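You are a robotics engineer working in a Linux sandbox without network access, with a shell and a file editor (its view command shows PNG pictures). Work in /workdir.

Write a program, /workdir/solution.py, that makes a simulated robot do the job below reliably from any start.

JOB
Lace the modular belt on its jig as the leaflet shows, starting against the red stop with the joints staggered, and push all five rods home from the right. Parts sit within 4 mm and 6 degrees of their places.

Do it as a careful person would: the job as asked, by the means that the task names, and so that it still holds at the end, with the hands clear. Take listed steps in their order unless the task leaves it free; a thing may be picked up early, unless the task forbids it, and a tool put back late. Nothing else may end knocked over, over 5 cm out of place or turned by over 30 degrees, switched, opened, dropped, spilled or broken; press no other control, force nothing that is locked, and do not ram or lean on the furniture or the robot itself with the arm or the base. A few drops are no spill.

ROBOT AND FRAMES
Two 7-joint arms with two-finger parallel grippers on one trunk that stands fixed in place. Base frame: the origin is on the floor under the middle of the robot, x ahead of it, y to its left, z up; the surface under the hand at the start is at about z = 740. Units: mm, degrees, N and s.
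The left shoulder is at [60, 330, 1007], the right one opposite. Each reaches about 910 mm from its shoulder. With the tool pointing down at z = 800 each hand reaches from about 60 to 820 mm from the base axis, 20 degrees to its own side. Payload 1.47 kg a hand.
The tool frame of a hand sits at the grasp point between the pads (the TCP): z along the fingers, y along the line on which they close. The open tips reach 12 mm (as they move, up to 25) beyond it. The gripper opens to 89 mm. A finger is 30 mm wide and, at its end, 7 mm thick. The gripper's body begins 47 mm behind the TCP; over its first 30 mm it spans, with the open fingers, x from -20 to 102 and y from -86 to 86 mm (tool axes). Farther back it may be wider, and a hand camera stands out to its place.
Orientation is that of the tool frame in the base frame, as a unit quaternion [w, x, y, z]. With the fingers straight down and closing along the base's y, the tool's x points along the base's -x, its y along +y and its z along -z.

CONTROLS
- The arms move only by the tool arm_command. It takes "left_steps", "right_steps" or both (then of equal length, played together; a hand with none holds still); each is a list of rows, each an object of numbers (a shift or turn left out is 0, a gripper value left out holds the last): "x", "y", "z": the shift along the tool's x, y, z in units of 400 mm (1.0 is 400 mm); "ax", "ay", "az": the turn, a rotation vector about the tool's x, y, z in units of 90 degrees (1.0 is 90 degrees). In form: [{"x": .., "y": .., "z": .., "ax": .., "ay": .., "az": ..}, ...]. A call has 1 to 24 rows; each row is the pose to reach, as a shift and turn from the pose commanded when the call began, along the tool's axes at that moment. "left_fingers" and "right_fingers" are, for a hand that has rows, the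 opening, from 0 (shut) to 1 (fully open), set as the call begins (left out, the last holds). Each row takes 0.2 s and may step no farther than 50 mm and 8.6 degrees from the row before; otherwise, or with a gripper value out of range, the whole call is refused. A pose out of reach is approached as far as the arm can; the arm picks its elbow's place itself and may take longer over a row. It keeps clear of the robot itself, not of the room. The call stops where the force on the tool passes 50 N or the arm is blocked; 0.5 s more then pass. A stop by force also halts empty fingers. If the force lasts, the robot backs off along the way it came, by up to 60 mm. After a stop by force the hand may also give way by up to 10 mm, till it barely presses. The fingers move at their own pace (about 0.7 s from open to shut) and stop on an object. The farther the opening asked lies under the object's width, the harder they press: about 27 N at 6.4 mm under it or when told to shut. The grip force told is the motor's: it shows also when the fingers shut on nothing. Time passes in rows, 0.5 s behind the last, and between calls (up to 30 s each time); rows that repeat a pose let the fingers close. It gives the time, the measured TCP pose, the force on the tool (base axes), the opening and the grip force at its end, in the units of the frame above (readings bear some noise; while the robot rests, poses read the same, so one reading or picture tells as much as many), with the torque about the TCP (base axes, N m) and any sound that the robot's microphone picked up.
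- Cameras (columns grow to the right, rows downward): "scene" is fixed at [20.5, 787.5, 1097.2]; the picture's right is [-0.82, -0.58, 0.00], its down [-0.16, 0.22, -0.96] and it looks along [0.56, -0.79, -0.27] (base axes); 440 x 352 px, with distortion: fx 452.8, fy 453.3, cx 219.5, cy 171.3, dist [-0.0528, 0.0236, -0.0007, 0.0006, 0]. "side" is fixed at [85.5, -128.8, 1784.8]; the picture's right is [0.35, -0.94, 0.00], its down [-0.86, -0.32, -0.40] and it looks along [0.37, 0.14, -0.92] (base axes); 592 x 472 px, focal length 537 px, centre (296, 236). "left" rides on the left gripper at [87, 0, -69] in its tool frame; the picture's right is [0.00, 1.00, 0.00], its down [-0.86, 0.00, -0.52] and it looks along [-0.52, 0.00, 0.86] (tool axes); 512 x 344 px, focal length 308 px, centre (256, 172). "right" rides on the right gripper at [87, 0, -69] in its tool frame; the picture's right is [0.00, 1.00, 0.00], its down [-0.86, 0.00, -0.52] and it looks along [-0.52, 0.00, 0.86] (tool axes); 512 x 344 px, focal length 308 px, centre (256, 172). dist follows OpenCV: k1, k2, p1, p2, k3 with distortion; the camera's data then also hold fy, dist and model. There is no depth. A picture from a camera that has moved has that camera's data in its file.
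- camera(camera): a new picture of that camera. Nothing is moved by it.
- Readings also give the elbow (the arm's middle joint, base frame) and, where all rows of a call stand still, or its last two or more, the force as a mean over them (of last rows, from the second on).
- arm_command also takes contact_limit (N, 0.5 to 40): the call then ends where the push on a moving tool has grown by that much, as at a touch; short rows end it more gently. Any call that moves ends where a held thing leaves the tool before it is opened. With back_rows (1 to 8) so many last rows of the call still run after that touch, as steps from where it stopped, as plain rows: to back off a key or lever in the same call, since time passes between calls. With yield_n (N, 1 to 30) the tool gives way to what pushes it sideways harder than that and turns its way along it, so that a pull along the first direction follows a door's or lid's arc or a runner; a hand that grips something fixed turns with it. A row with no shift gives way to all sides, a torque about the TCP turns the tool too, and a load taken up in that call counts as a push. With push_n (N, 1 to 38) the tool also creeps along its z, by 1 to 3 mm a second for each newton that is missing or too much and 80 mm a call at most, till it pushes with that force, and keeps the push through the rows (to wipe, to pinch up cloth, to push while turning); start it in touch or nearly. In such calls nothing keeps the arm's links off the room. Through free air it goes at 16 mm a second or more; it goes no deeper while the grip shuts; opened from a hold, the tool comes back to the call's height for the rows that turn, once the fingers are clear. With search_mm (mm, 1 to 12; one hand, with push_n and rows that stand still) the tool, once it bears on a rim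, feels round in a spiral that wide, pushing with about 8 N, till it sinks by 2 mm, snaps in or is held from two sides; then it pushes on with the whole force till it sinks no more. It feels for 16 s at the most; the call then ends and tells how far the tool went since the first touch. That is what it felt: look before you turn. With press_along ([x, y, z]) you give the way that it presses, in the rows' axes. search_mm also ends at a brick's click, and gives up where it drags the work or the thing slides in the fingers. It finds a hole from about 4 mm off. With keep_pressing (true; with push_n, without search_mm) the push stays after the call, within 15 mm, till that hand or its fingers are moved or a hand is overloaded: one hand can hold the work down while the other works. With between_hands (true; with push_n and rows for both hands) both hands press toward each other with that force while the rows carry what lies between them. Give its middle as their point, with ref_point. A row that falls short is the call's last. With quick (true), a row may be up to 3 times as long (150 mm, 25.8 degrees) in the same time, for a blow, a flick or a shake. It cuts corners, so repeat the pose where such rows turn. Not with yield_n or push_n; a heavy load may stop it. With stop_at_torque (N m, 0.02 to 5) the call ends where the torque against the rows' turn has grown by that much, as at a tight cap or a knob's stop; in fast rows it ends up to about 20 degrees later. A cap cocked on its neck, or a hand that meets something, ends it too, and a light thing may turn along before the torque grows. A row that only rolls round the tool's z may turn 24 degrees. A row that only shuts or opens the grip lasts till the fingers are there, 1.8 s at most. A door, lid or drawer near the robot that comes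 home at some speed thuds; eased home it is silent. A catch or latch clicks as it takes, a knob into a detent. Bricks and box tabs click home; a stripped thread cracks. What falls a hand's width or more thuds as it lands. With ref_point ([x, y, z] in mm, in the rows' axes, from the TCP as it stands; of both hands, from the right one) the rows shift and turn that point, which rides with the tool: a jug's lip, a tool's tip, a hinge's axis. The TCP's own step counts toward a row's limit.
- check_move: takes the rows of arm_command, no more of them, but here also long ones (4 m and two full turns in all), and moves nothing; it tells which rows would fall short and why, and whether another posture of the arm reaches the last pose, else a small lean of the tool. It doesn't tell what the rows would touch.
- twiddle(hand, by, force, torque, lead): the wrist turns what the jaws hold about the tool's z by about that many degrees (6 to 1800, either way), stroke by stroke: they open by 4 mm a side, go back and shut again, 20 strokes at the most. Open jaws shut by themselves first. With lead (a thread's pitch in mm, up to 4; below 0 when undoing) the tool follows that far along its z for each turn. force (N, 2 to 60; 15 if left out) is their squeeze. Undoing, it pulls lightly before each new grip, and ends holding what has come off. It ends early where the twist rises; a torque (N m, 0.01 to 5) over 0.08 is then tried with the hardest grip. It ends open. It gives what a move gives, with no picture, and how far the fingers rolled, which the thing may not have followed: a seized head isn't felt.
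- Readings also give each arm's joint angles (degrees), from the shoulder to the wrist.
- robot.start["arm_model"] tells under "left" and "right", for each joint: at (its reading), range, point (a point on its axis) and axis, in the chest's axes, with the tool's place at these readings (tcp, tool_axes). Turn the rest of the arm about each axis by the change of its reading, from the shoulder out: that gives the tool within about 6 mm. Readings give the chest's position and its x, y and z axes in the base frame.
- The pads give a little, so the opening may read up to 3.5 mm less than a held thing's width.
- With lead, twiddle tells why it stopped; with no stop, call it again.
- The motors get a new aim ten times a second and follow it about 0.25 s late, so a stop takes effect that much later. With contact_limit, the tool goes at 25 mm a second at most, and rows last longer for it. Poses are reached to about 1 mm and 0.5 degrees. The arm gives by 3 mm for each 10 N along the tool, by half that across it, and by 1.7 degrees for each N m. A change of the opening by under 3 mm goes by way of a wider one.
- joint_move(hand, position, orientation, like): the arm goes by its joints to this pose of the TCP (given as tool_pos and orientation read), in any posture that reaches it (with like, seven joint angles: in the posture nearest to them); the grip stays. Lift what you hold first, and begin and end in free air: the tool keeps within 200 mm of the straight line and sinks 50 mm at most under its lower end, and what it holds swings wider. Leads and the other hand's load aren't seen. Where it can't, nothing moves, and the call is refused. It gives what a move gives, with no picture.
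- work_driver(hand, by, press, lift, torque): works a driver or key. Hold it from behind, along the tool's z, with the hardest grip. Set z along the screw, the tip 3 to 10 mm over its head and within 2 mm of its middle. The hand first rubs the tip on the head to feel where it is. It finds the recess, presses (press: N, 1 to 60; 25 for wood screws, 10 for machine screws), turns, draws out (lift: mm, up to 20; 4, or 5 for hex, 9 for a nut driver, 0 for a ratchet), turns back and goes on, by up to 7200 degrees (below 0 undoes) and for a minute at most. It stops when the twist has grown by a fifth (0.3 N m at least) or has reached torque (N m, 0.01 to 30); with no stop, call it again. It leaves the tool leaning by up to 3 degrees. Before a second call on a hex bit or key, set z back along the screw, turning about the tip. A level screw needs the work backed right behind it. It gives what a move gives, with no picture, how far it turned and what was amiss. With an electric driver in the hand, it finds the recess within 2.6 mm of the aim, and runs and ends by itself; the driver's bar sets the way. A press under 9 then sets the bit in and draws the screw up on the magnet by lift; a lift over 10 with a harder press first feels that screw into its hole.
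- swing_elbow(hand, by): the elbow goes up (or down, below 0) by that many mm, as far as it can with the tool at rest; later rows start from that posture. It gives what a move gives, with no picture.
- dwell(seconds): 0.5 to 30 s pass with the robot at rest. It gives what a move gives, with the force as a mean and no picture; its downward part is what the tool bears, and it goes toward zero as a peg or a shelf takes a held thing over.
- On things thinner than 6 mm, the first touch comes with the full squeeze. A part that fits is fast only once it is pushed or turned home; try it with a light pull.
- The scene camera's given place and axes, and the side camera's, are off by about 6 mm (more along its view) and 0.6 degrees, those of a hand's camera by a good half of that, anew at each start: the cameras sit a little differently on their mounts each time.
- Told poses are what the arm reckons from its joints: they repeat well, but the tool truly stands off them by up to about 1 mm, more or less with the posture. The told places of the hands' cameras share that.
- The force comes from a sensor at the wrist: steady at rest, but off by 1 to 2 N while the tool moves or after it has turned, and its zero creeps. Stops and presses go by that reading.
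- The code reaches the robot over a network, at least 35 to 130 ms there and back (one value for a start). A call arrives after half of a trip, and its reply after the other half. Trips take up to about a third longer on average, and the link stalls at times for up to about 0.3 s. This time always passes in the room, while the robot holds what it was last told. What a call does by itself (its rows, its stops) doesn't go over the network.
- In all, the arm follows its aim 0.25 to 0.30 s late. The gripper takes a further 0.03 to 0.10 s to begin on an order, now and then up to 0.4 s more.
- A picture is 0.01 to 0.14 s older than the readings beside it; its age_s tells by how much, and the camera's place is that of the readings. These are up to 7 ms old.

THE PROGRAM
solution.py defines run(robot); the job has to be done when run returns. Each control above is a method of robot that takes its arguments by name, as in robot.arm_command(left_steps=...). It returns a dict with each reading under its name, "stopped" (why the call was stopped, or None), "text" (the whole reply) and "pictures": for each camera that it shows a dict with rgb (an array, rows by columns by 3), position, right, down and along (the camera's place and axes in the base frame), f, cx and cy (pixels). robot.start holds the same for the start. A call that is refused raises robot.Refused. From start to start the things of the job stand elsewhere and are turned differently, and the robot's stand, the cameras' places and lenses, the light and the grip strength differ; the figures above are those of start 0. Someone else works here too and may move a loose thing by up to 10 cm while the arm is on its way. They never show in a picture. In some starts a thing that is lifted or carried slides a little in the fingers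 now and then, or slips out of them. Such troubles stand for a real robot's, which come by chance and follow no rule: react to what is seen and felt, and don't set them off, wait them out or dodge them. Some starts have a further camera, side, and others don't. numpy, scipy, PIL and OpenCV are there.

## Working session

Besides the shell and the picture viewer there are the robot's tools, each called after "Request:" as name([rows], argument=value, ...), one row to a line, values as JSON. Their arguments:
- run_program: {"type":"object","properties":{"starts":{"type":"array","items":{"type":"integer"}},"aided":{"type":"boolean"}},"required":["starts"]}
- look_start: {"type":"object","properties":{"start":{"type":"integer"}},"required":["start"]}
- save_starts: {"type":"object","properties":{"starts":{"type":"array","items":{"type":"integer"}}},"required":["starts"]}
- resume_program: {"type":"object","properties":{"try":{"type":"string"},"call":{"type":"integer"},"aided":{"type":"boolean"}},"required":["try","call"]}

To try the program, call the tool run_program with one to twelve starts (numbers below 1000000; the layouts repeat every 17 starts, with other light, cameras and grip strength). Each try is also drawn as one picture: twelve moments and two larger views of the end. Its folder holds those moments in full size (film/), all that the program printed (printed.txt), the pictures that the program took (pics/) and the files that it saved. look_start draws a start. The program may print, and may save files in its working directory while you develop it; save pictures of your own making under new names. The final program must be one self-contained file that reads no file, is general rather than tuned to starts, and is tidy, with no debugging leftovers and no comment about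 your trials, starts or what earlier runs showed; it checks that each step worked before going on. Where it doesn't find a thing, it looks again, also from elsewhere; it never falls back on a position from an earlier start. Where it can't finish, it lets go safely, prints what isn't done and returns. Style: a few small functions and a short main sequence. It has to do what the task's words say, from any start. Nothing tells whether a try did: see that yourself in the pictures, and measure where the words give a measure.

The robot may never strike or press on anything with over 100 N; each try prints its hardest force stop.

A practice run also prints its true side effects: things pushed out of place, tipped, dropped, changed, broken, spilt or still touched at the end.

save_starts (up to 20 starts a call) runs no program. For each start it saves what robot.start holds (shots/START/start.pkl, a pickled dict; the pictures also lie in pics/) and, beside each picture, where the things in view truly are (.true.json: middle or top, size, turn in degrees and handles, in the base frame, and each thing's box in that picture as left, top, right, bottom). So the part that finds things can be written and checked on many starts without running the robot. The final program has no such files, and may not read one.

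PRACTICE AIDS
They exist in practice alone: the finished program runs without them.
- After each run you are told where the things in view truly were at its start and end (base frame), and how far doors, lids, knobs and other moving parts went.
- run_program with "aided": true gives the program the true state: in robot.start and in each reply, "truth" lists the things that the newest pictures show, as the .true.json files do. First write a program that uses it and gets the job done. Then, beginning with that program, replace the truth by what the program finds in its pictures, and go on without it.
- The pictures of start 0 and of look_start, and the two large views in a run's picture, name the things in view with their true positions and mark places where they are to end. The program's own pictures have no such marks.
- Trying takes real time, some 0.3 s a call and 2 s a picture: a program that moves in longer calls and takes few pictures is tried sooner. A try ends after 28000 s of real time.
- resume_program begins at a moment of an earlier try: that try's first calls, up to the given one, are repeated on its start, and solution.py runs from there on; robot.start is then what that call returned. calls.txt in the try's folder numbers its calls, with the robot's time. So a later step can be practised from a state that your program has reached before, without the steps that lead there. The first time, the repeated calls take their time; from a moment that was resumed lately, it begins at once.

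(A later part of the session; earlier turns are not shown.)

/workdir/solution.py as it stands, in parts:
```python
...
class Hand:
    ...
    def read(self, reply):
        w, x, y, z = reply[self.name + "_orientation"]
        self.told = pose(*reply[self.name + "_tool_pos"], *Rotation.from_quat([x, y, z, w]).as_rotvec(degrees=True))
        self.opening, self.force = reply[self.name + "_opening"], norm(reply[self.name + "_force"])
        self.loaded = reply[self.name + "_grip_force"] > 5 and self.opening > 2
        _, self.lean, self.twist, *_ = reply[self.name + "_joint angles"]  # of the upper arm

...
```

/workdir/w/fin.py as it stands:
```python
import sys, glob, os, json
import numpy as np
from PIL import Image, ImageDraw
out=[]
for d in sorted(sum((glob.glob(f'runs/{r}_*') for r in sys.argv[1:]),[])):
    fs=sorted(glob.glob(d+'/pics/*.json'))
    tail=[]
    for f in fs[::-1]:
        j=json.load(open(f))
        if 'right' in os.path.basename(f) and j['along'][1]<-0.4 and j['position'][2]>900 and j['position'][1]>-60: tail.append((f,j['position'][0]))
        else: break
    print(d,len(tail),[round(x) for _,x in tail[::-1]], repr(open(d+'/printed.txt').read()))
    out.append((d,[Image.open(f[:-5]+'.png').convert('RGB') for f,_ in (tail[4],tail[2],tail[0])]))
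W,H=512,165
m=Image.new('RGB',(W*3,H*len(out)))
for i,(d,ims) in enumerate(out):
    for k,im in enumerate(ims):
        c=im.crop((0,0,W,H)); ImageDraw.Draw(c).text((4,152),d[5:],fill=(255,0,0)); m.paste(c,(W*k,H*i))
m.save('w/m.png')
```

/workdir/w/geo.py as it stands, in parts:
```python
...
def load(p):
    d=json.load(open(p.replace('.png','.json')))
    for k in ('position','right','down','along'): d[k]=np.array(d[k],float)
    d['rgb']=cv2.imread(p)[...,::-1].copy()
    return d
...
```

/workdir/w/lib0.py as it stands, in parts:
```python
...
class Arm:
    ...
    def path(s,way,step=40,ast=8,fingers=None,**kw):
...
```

View /workdir/w/m.png

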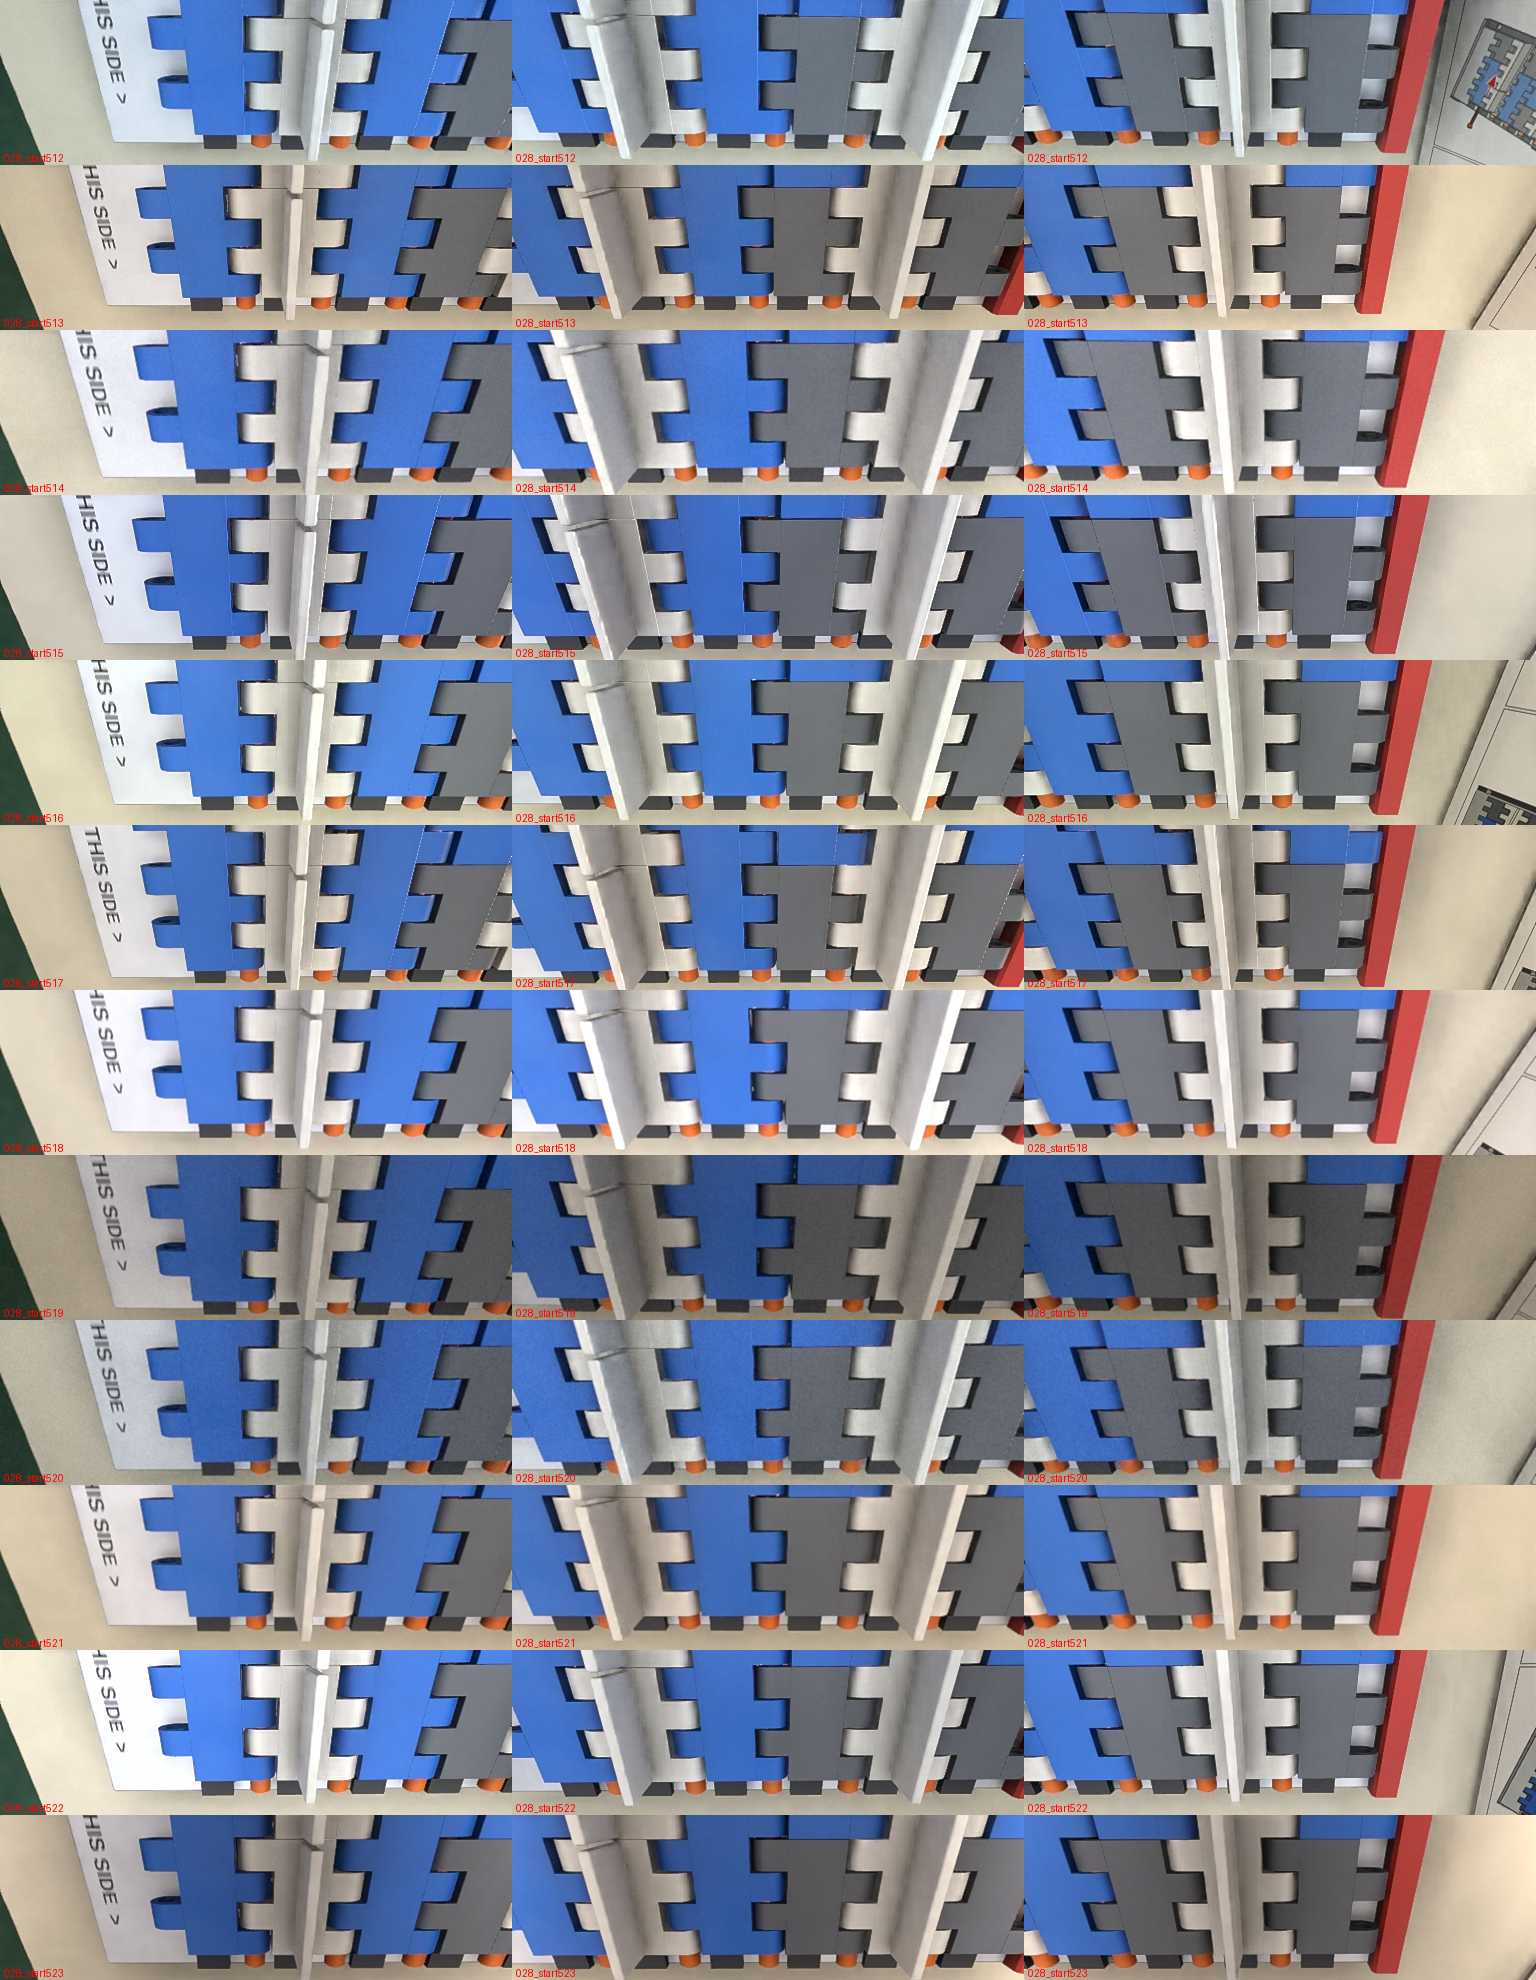

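Request:
run_program(starts=[524,525,526,527,528])

```text
start 524: the program ran to its end; ended at 833 s after 467 calls; force stops 0; side effects: none; picture: runs/029_start524/film.png
truly, at the start (base frame, mm): long belt module middle [645.0, 248.0, 747.0], turned -103.0 degrees; short belt module middle [401.0, -387.0, 747.0], turned -76.0 degrees; short flight module middle [354.0, 294.0, 760.0], turned -82.0 degrees; long flight module middle [673.0, 93.0, 760.0], turned -72.0 degrees; long belt module middle [566.0, 97.0, 747.0], turned -84.0 degrees; short belt module middle [361.0, -303.0, 747.0], turned -77.0 degrees; short belt module middle [497.0, -182.0, 747.0], turned -57.0 degrees; long belt module middle [458.0, 316.0, 747.0], turned -101.0 degrees; long flight module middle [553.0, 325.0, 760.0], turned -82.0 degrees; short flight module middle [344.0, 200.0, 760.0], turned -88.0 degrees; short belt module middle [362.0, 129.0, 747.0], turned -87.0 degrees; long belt module middle [465.0, 162.0, 747.0], turned -69.0 degrees; hinge rod middle [466.0, -321.0, 757.0], turned 180.0 degrees; hinge rod middle [506.0, -321.0, 757.0], turned 180.0 degrees; hinge rod middle [546.0, -321.0, 757.0], turned 180.0 degrees; hinge rod middle [586.0, -321.0, 757.0], turned 180.0 degrees
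truly, at the end (base frame, mm): long belt module middle [498.0, -43.0, 777.0], turned -90.0 degrees; short belt module middle [422.0, 29.0, 777.0], turned -90.0 degrees; short flight module middle [460.0, -67.0, 790.0], turned -90.0 degrees; long flight module middle [460.0, 5.0, 790.0], turned -90.0 degrees; long belt module middle [610.0, 5.0, 777.0], turned -90.0 degrees; short belt module middle [497.0, 29.0, 777.0], turned -90.0 degrees; short belt module middle [535.0, -67.0, 777.0], turned -90.0 degrees; long belt module middle [422.0, -43.0, 777.0], turned -90.0 degrees; long flight module middle [573.0, -43.0, 790.0], turned -90.0 degrees; short flight module middle [572.0, 29.0, 790.0], turned -90.0 degrees; short belt module middle [610.0, -67.0, 777.0], turned -90.0 degrees; long belt module middle [535.0, 5.0, 777.0], turned -90.0 degrees; hinge rod middle [479.0, -23.0, 777.0], turned 180.0 degrees; hinge rod middle [516.0, -23.0, 777.0], turned -180.0 degrees; hinge rod middle [554.0, -23.0, 777.0], turned -179.0 degrees; hinge rod middle [591.0, -23.0, 777.0], turned -180.0 degrees

start 525: the program ran to its end; ended at 794 s after 473 calls; force stops 0; side effects: none; picture: runs/029_start525/film.png
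truly, at the start (base frame, mm): long belt module middle [706.0, 288.0, 747.0], turned -58.0 degrees; short belt module middle [397.0, -366.0, 747.0], turned -59.0 degrees; short flight module middle [389.0, 310.0, 760.0], turned -72.0 degrees; long flight module middle [631.0, 168.0, 760.0], turned -91.0 degrees; long belt module middle [548.0, 116.0, 747.0], turned -101.0 degrees; short belt module middle [387.0, -268.0, 747.0], turned -100.0 degrees; short belt module middle [428.0, -173.0, 747.0], turned -70.0 degrees; long belt module middle [470.0, 304.0, 747.0], turned -86.0 degrees; long flight module middle [555.0, 300.0, 760.0], turned -92.0 degrees; short flight module middle [354.0, 234.0, 760.0], turned -72.0 degrees; short belt module middle [454.0, 211.0, 747.0], turned -86.0 degrees; long belt module middle [465.0, 119.0, 747.0], turned -92.0 degrees; hinge rod middle [466.0, -321.0, 757.0], turned 180.0 degrees; hinge rod middle [506.0, -321.0, 757.0], turned 180.0 degrees; hinge rod middle [546.0, -321.0, 757.0], turned 180.0 degrees; hinge rod middle [586.0, -321.0, 757.0], turned 180.0 degrees
truly, at the end (base frame, mm): long belt module middle [421.0, -43.0, 777.0], turned -89.0 degrees; short belt module middle [422.0, 29.0, 777.0], turned -90.0 degrees; short flight module middle [459.0, -67.0, 789.0], turned -90.0 degrees; long flight module middle [573.0, -43.0, 790.0], turned -90.0 degrees; long belt module middle [610.0, 5.0, 777.0], turned -90.0 degrees; short belt module middle [497.0, 29.0, 777.0], turned -90.0 degrees; short belt module middle [535.0, -67.0, 777.0], turned -90.0 degrees; long belt module middle [498.0, -43.0, 777.0], turned -90.0 degrees; long flight module middle [459.0, 5.0, 790.0], turned -90.0 degrees; short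 flight module middle [573.0, 29.0, 790.0], turned -90.0 degrees; short belt module middle [610.0, -67.0, 777.0], turned -90.0 degrees; long belt module middle [535.0, 5.0, 777.0], turned -90.0 degrees; hinge rod middle [478.0, -23.0, 777.0], turned -180.0 degrees; hinge rod middle [516.0, -23.0, 777.0], turned -180.0 degrees; hinge rod middle [554.0, -23.0, 777.0], turned -180.0 degrees; hinge rod middle [591.0, -23.0, 777.0], turned -180.0 degrees

start 526: the program ran to its end; ended at 717 s after 445 calls; force stops 0; side effects: none; picture: runs/029_start526/film.png
truly, at the start (base frame, mm): long belt module middle [645.0, 312.0, 747.0], turned -100.0 degrees; short belt module middle [396.0, -347.0, 747.0], turned -81.0 degrees; short flight module middle [386.0, 332.0, 760.0], turned -116.0 degrees; long flight module middle [639.0, 162.0, 760.0], turned -120.0 degrees; long belt module middle [538.0, 143.0, 747.0], turned -85.0 degrees; short belt module middle [490.0, -160.0, 747.0], turned -94.0 degrees; short belt module middle [405.0, -154.0, 747.0], turned -55.0 degrees; long belt module middle [466.0, 283.0, 747.0], turned -92.0 degrees; long flight module middle [556.0, 305.0, 760.0], turned -76.0 degrees; short flight module middle [382.0, 247.0, 760.0], turned -100.0 degrees; short belt module middle [377.0, 118.0, 747.0], turned -81.0 degrees; long belt module middle [450.0, 122.0, 747.0], turned -93.0 degrees; hinge rod middle [466.0, -321.0, 757.0], turned 180.0 degrees; hinge rod middle [506.0, -321.0, 757.0], turned 180.0 degrees; hinge rod middle [546.0, -321.0, 757.0], turned 180.0 degrees; hinge rod middle [586.0, -321.0, 757.0], turned 180.0 degrees
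truly, at the end (base frame, mm): long belt module middle [422.0, -43.0, 777.0], turned -90.0 degrees; short belt module middle [422.0, 29.0, 777.0], turned -90.0 degrees; short flight module middle [460.0, -67.0, 790.0], turned -90.0 degrees; long flight module middle [573.0, -43.0, 790.0], turned -90.0 degrees; long belt module middle [610.0, 5.0, 777.0], turned -90.0 degrees; short belt module middle [535.0, -67.0, 777.0], turned -90.0 degrees; short belt module middle [498.0, 29.0, 777.0], turned -90.0 degrees; long belt module middle [498.0, -43.0, 777.0], turned -90.0 degrees; long flight module middle [460.0, 5.0, 790.0], turned -90.0 degrees; short flight module middle [573.0, 29.0, 790.0], turned -90.0 degrees; short belt module middle [610.0, -67.0, 777.0], turned -90.0 degrees; long belt module middle [535.0, 5.0, 777.0], turned -90.0 degrees; hinge rod middle [479.0, -23.0, 777.0], turned -180.0 degrees; hinge rod middle [517.0, -23.0, 777.0], turned -180.0 degrees; hinge rod middle [554.0, -23.0, 777.0], turned -180.0 degrees; hinge rod middle [591.0, -23.0, 777.0], turned 0.0 degrees

start 527: the program ran to its end; ended at 722 s after 434 calls; force stops 0; side effects: none; picture: runs/029_start527/film.png
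truly, at the start (base frame, mm): long belt module middle [655.0, 327.0, 747.0], turned -52.0 degrees; short belt module middle [416.0, -411.0, 747.0], turned -97.0 degrees; short flight module middle [378.0, 293.0, 760.0], turned -79.0 degrees; long flight module middle [694.0, 129.0, 760.0], turned -75.0 degrees; long belt module middle [580.0, 159.0, 747.0], turned -118.0 degrees; short belt module middle [497.0, -157.0, 747.0], turned -92.0 degrees; short belt module middle [370.0, -209.0, 747.0], turned -80.0 degrees; long belt module middle [465.0, 286.0, 747.0], turned -84.0 degrees; long flight module middle [545.0, 312.0, 760.0], turned -84.0 degrees; short flight module middle [365.0, 200.0, 760.0], turned -82.0 degrees; short belt module middle [382.0, 128.0, 747.0], turned -95.0 degrees; long belt module middle [477.0, 156.0, 747.0], turned -104.0 degrees; hinge rod middle [466.0, -321.0, 757.0], turned 180.0 degrees; hinge rod middle [506.0, -321.0, 757.0], turned 180.0 degrees; hinge rod middle [546.0, -321.0, 757.0], turned 180.0 degrees; hinge rod middle [586.0, -321.0, 757.0], turned 180.0 degrees
truly, at the end (base frame, mm): long belt module middle [421.0, -43.0, 777.0], turned -89.0 degrees; short belt module middle [421.0, 29.0, 777.0], turned -90.0 degrees; short flight module middle [460.0, -67.0, 790.0], turned -90.0 degrees; long flight module middle [573.0, -43.0, 790.0], turned -90.0 degrees; long belt module middle [610.0, 5.0, 777.0], turned -90.0 degrees; short belt module middle [535.0, -67.0, 777.0], turned -90.0 degrees; short belt module middle [497.0, 29.0, 777.0], turned -90.0 degrees; long belt module middle [498.0, -43.0, 777.0], turned -90.0 degrees; long flight module middle [459.0, 5.0, 790.0], turned -90.0 degrees; short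 flight module middle [573.0, 29.0, 790.0], turned -90.0 degrees; short belt module middle [610.0, -67.0, 777.0], turned -90.0 degrees; long belt module middle [535.0, 5.0, 777.0], turned -90.0 degrees; hinge rod middle [478.0, -23.0, 777.0], turned -180.0 degrees; hinge rod middle [516.0, -23.0, 777.0], turned -180.0 degrees; hinge rod middle [554.0, -23.0, 777.0], turned -180.0 degrees; hinge rod middle [592.0, -23.0, 777.0], turned -180.0 degrees

start 528: the program ran to its end; ended at 745 s after 439 calls; force stops 0; side effects: none; picture: runs/029_start528/film.png
truly, at the start (base frame, mm): long belt module middle [671.0, 294.0, 747.0], turned -90.0 degrees; short belt module middle [396.0, -406.0, 747.0], turned -89.0 degrees; short flight module middle [347.0, 335.0, 760.0], turned -91.0 degrees; long flight module middle [662.0, 154.0, 760.0], turned -117.0 degrees; long belt module middle [560.0, 102.0, 747.0], turned -80.0 degrees; short belt module middle [465.0, -154.0, 747.0], turned -83.0 degrees; short belt module middle [357.0, -176.0, 747.0], turned -87.0 degrees; long belt module middle [459.0, 326.0, 747.0], turned -92.0 degrees; long flight module middle [546.0, 277.0, 760.0], turned -77.0 degrees; short flight module middle [441.0, 228.0, 760.0], turned -92.0 degrees; short belt module middle [357.0, 113.0, 747.0], turned -118.0 degrees; long belt module middle [459.0, 107.0, 747.0], turned -85.0 degrees; hinge rod middle [466.0, -321.0, 757.0], turned 180.0 degrees; hinge rod middle [506.0, -321.0, 757.0], turned 180.0 degrees; hinge rod middle [546.0, -321.0, 757.0], turned 180.0 degrees; hinge rod middle [586.0, -321.0, 757.0], turned 180.0 degrees
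truly, at the end (base frame, mm): long belt module middle [421.0, -43.0, 777.0], turned -90.0 degrees; short belt module middle [421.0, 29.0, 777.0], turned -90.0 degrees; short flight module middle [459.0, -67.0, 790.0], turned -90.0 degrees; long flight module middle [573.0, -43.0, 790.0], turned -90.0 degrees; long belt module middle [610.0, 5.0, 777.0], turned -90.0 degrees; short belt module middle [535.0, -67.0, 777.0], turned -90.0 degrees; short belt module middle [497.0, 29.0, 777.0], turned -90.0 degrees; long belt module middle [497.0, -43.0, 777.0], turned -90.0 degrees; long flight module middle [459.0, 5.0, 790.0], turned -90.0 degrees; short flight module middle [573.0, 29.0, 790.0], turned -90.0 degrees; short belt module middle [610.0, -67.0, 777.0], turned -90.0 degrees; long belt module middle [535.0, 5.0, 777.0], turned -90.0 degrees; hinge rod middle [478.0, -23.0, 777.0], turned -180.0 degrees; hinge rod middle [516.0, -23.0, 777.0], turned 180.0 degrees; hinge rod middle [554.0, -23.0, 777.0], turned 180.0 degrees; hinge rod middle [591.0, -23.0, 777.0], turned -180.0 degrees
```

```bash
cd /workdir && python3 w/fin.py 029 && cp w/m.png w/fin.png && cat > w/ev2.py <<'EOF'
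import glob,json,os,re
import numpy as np
for d in sorted(glob.glob('runs/028_*')+glob.glob('runs/029_*')):
    seq=[]
    for f in sorted(glob.glob(d+'/pics/*.json')):
        n=int(os.path.basename(f)[:3])
        if n==0: continue
        j=json.load(open(f)); p=np.array(j['position']); a=np.array(j['along']); dn=np.array(j['down'])
        tx=-0.86*dn-0.52*a; tz=-0.52*dn+0.86*a
        t=p-87*tx+69*tz-[637.2,-19.7,768.8]
        onjig=abs(t[1])<73 and -300<t[0]<0
        if t[2]>135: c='L'
        elif t[2]>100: c='H'
        elif t[2]>80: c='r'
        elif t[2]>68: c='v'
        elif onjig and a[0]<-0.4: c='K' if t[2]>40 else 's'
        elif onjig and t[2]<48: c='I'
        elif onjig: c='p'
        elif t[2]<32: c='P'
        else: c='q'
        seq.append((n,c))
    s=''.join(c for _,c in seq)
    odd=[(seq[m.start()][0],seq[m.start()+1][0]-seq[m.start()][0]) for m in re.finditer('[Pp](?!I)',s)]
    print(d[-3:],re.sub('HPIKs+','.',s).replace('rqqv','|'),odd)
EOF
python3 w/ev2.py
```

```text
runs/029_start524 6 [441, 441, 479, 517, 554, 592] ''
runs/029_start525 6 [442, 442, 479, 517, 555, 592] ''
runs/029_start526 6 [442, 442, 479, 515, 554, 591] ''
runs/029_start527 6 [441, 441, 479, 517, 554, 592] ''
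runs/029_start528 6 [439, 439, 478, 516, 553, 590] ''
512 LHLHL....L|..|..|..|..|vvvvv []
513 LrLHL.HPH...L|..|..|..|..|vvvvv [(60, 3)]
514 LHLHL....L|..|.H.|..|.HPHHH.|vvvvv [(431, 9)]
515 LHLHL.L...L|..|..|LLLLLLL..|..|vvvvvvvvvv []
516 LHLHLHPH....L|..|.H.|..|..|vvvvv [(27, 2)]
517 LrLHL....L|..|..|..|..|vvvvv []
518 LHLHL....L|..|.H.|..|..|vvvvv []
519 LHLHL....L|HPH..|..|..|..|vvvvv [(174, 2)]
520 LHLHLHPHHpIKss.H..L|..|..|HPHHPH..|..|vvvvv [(30, 10), (346, 8), (360, 7)]
521 LHLHL....L|..|..|..|..|vvvvv []
522 LHLHL....L|..|.HPHHHPH.|..|H.LLL.|vvvvv [(273, 8), (289, 8)]
523 LHLHL...H.L|..|..|..|..|vvvvv []
524 LHLHLHPH...L.L|..|..|LLLLLLL..|..|vvvvv [(27, 2)]
525 LHLHL....L|..|HPHHH..|HPH..|.LLL.|vvvvv [(252, 2), (342, 7)]
526 LHLHL....L|..|..|..|..|vvvvv []
527 LHLHL.L...L|..|..|..|..|vvvvv []
528 LHLHL....L|..|..|..|..|vvvvv []
```

View /workdir/w/fin.png

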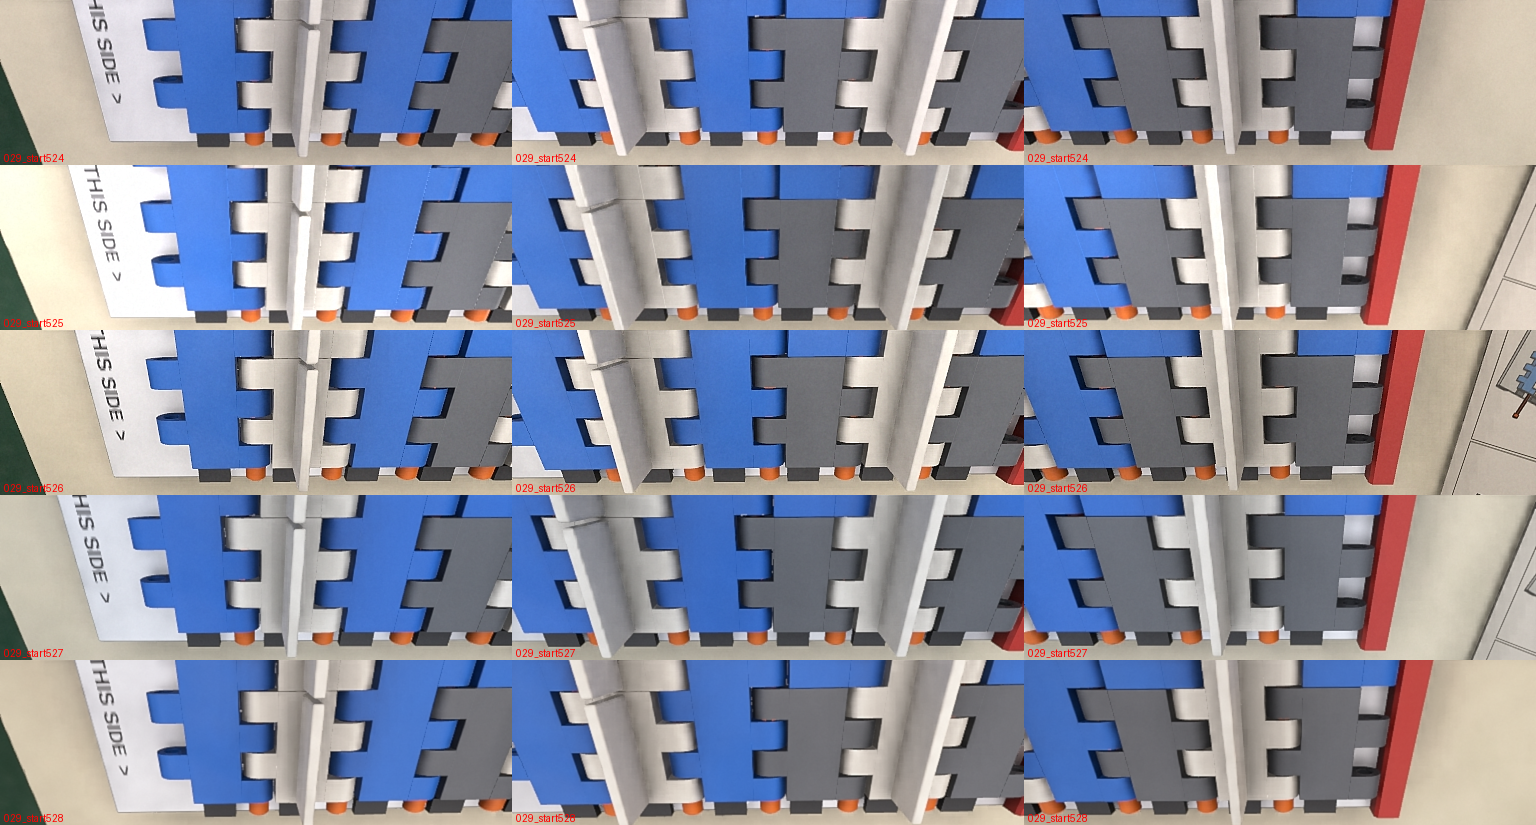

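```bash
cd /workdir && python3 - <<'EOF'
import glob,os
from PIL import Image, ImageDraw
ev=[(514,431),(520,30),(520,346),(520,360),(522,273),(522,289),(525,342)]
W,H=320,215
m=Image.new('RGB',(W*5,H*len(ev)))
for i,(s,n) in enumerate(ev):
    d=glob.glob(f'runs/02[89]_start{s}')[0]
    fs=sorted(glob.glob(d+'/pics/*.png')); k=[int(os.path.basename(f)[:3]) for f in fs].index(n)
    for j,f in enumerate(fs[k-1:k+4]):
        p=Image.open(f).convert('RGB').resize((W,H)); ImageDraw.Draw(p).text((4,4),f'{s} '+os.path.basename(f),fill=(255,0,0)); m.paste(p,(W*j,H*i))
m.save('w/m.png')
EOF
md5sum solution.py runs/028_start512/solution.py runs/029_start528/solution.py; grep -n "open(\|print(\|truth\|pickle\|start [0-9]\|TODO" solution.py; python3 - <<'EOF'
import ast,re
s=open('/workdir/solution.py').read(); t=ast.parse(s)
names=[n.name for n in ast.walk(t) if isinstance(n,(ast.FunctionDef,ast.ClassDef))]+re.findall(r'\b[A-Z_]{4,}\b',s)
print('unused:',[n for n in set(names) if len(re.findall(r'\b'+n+r'\b',s))<2])
EOF
```

```text
ba12c93cea00f4abb2a72a285ca33587  solution.py
ba12c93cea00f4abb2a72a285ca33587  runs/028_start512/solution.py
ba12c93cea00f4abb2a72a285ca33587  runs/029_start528/solution.py
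184:        return footprint(self).mean(0)
190:def footprint(thing, margin=0.0):
198:    outlines = [footprint(thing, 0 if thing.kind == "rod" else margin)[:, :2].astype(np.float32) for thing in (a, b)]
516:    return [each for each in found if (is_sure(each) if lies_under_jig(each) else view.shows(footprint(each)))]
1200:    low = footprint(rod)[:, 1].max() < -HALF_LANE and abs(heading(rod.pose)) < 30
1288:        print(f"Not done: {trouble}; {len(bench.belt)} of 12 modules are laid, {len(bench.rods)} of 5 rods threaded.")
unused: ['INTER_CUBIC', 'INTER_NEAREST', 'run', 'INTER_AREA', 'BORDER_REPLICATE']
```

View /workdir/w/m.png

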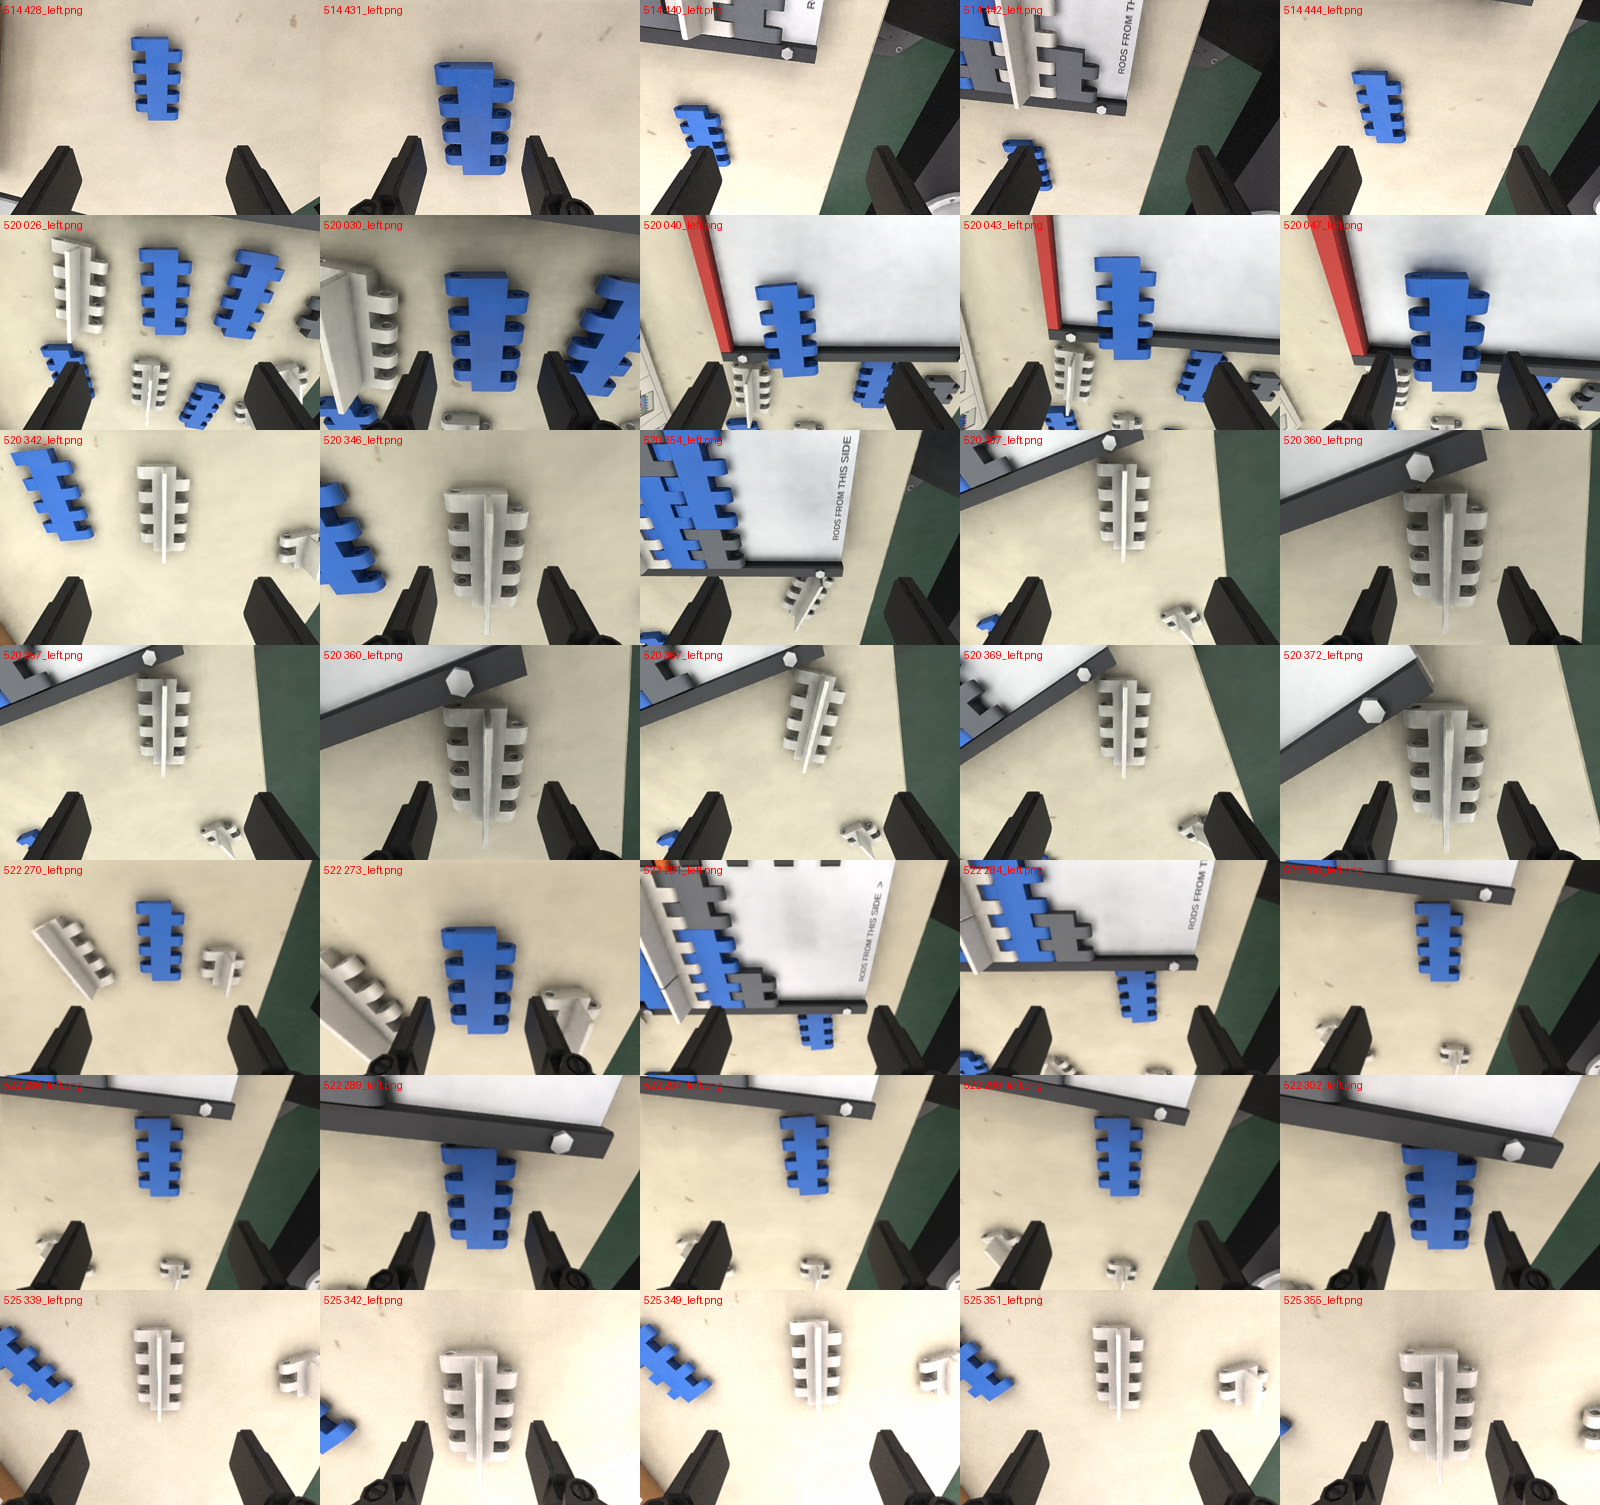

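View /workdir/runs/029_start528/film.png

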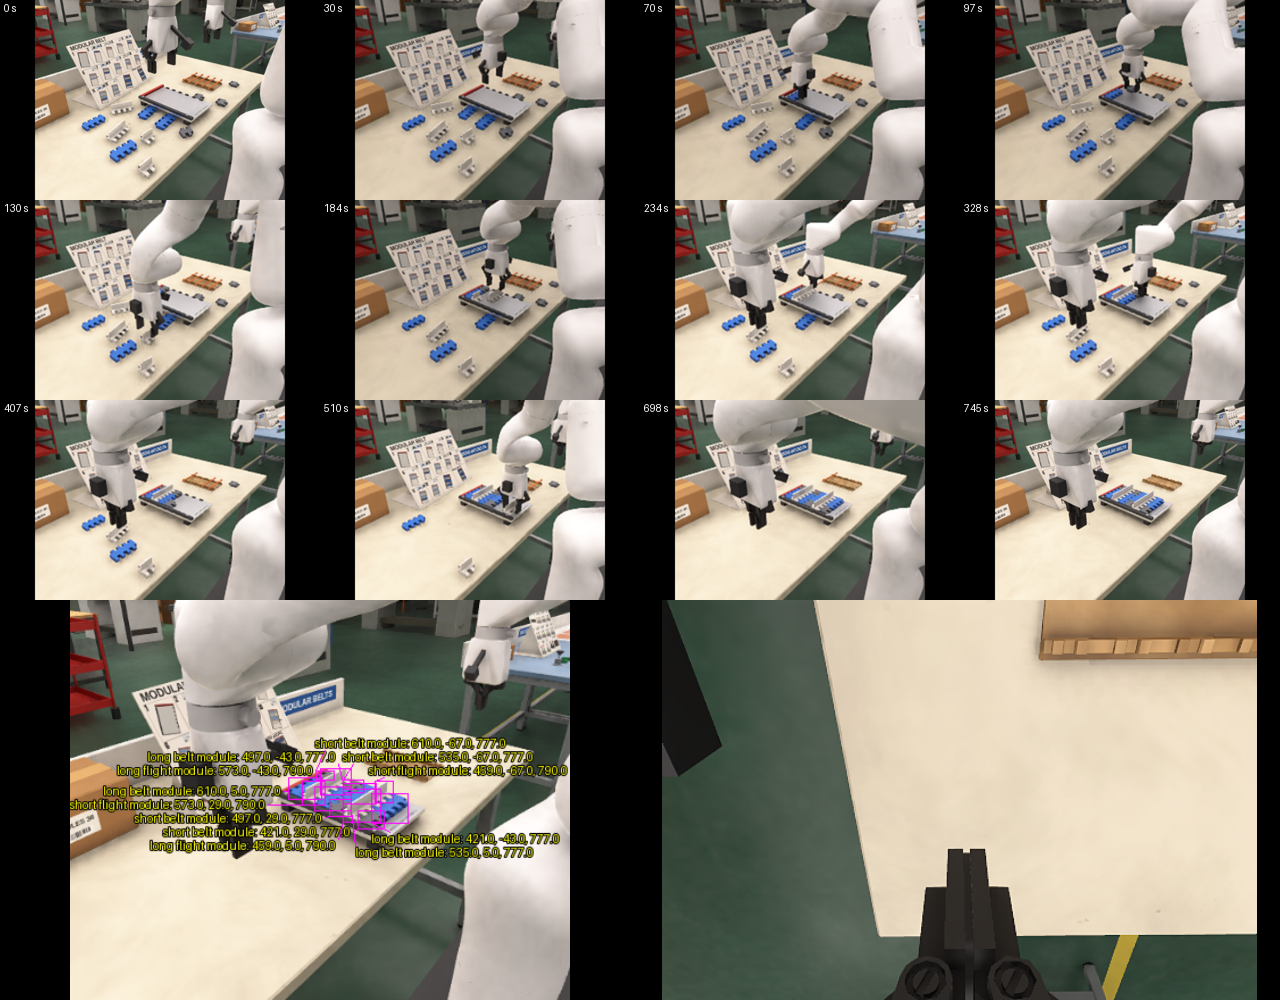

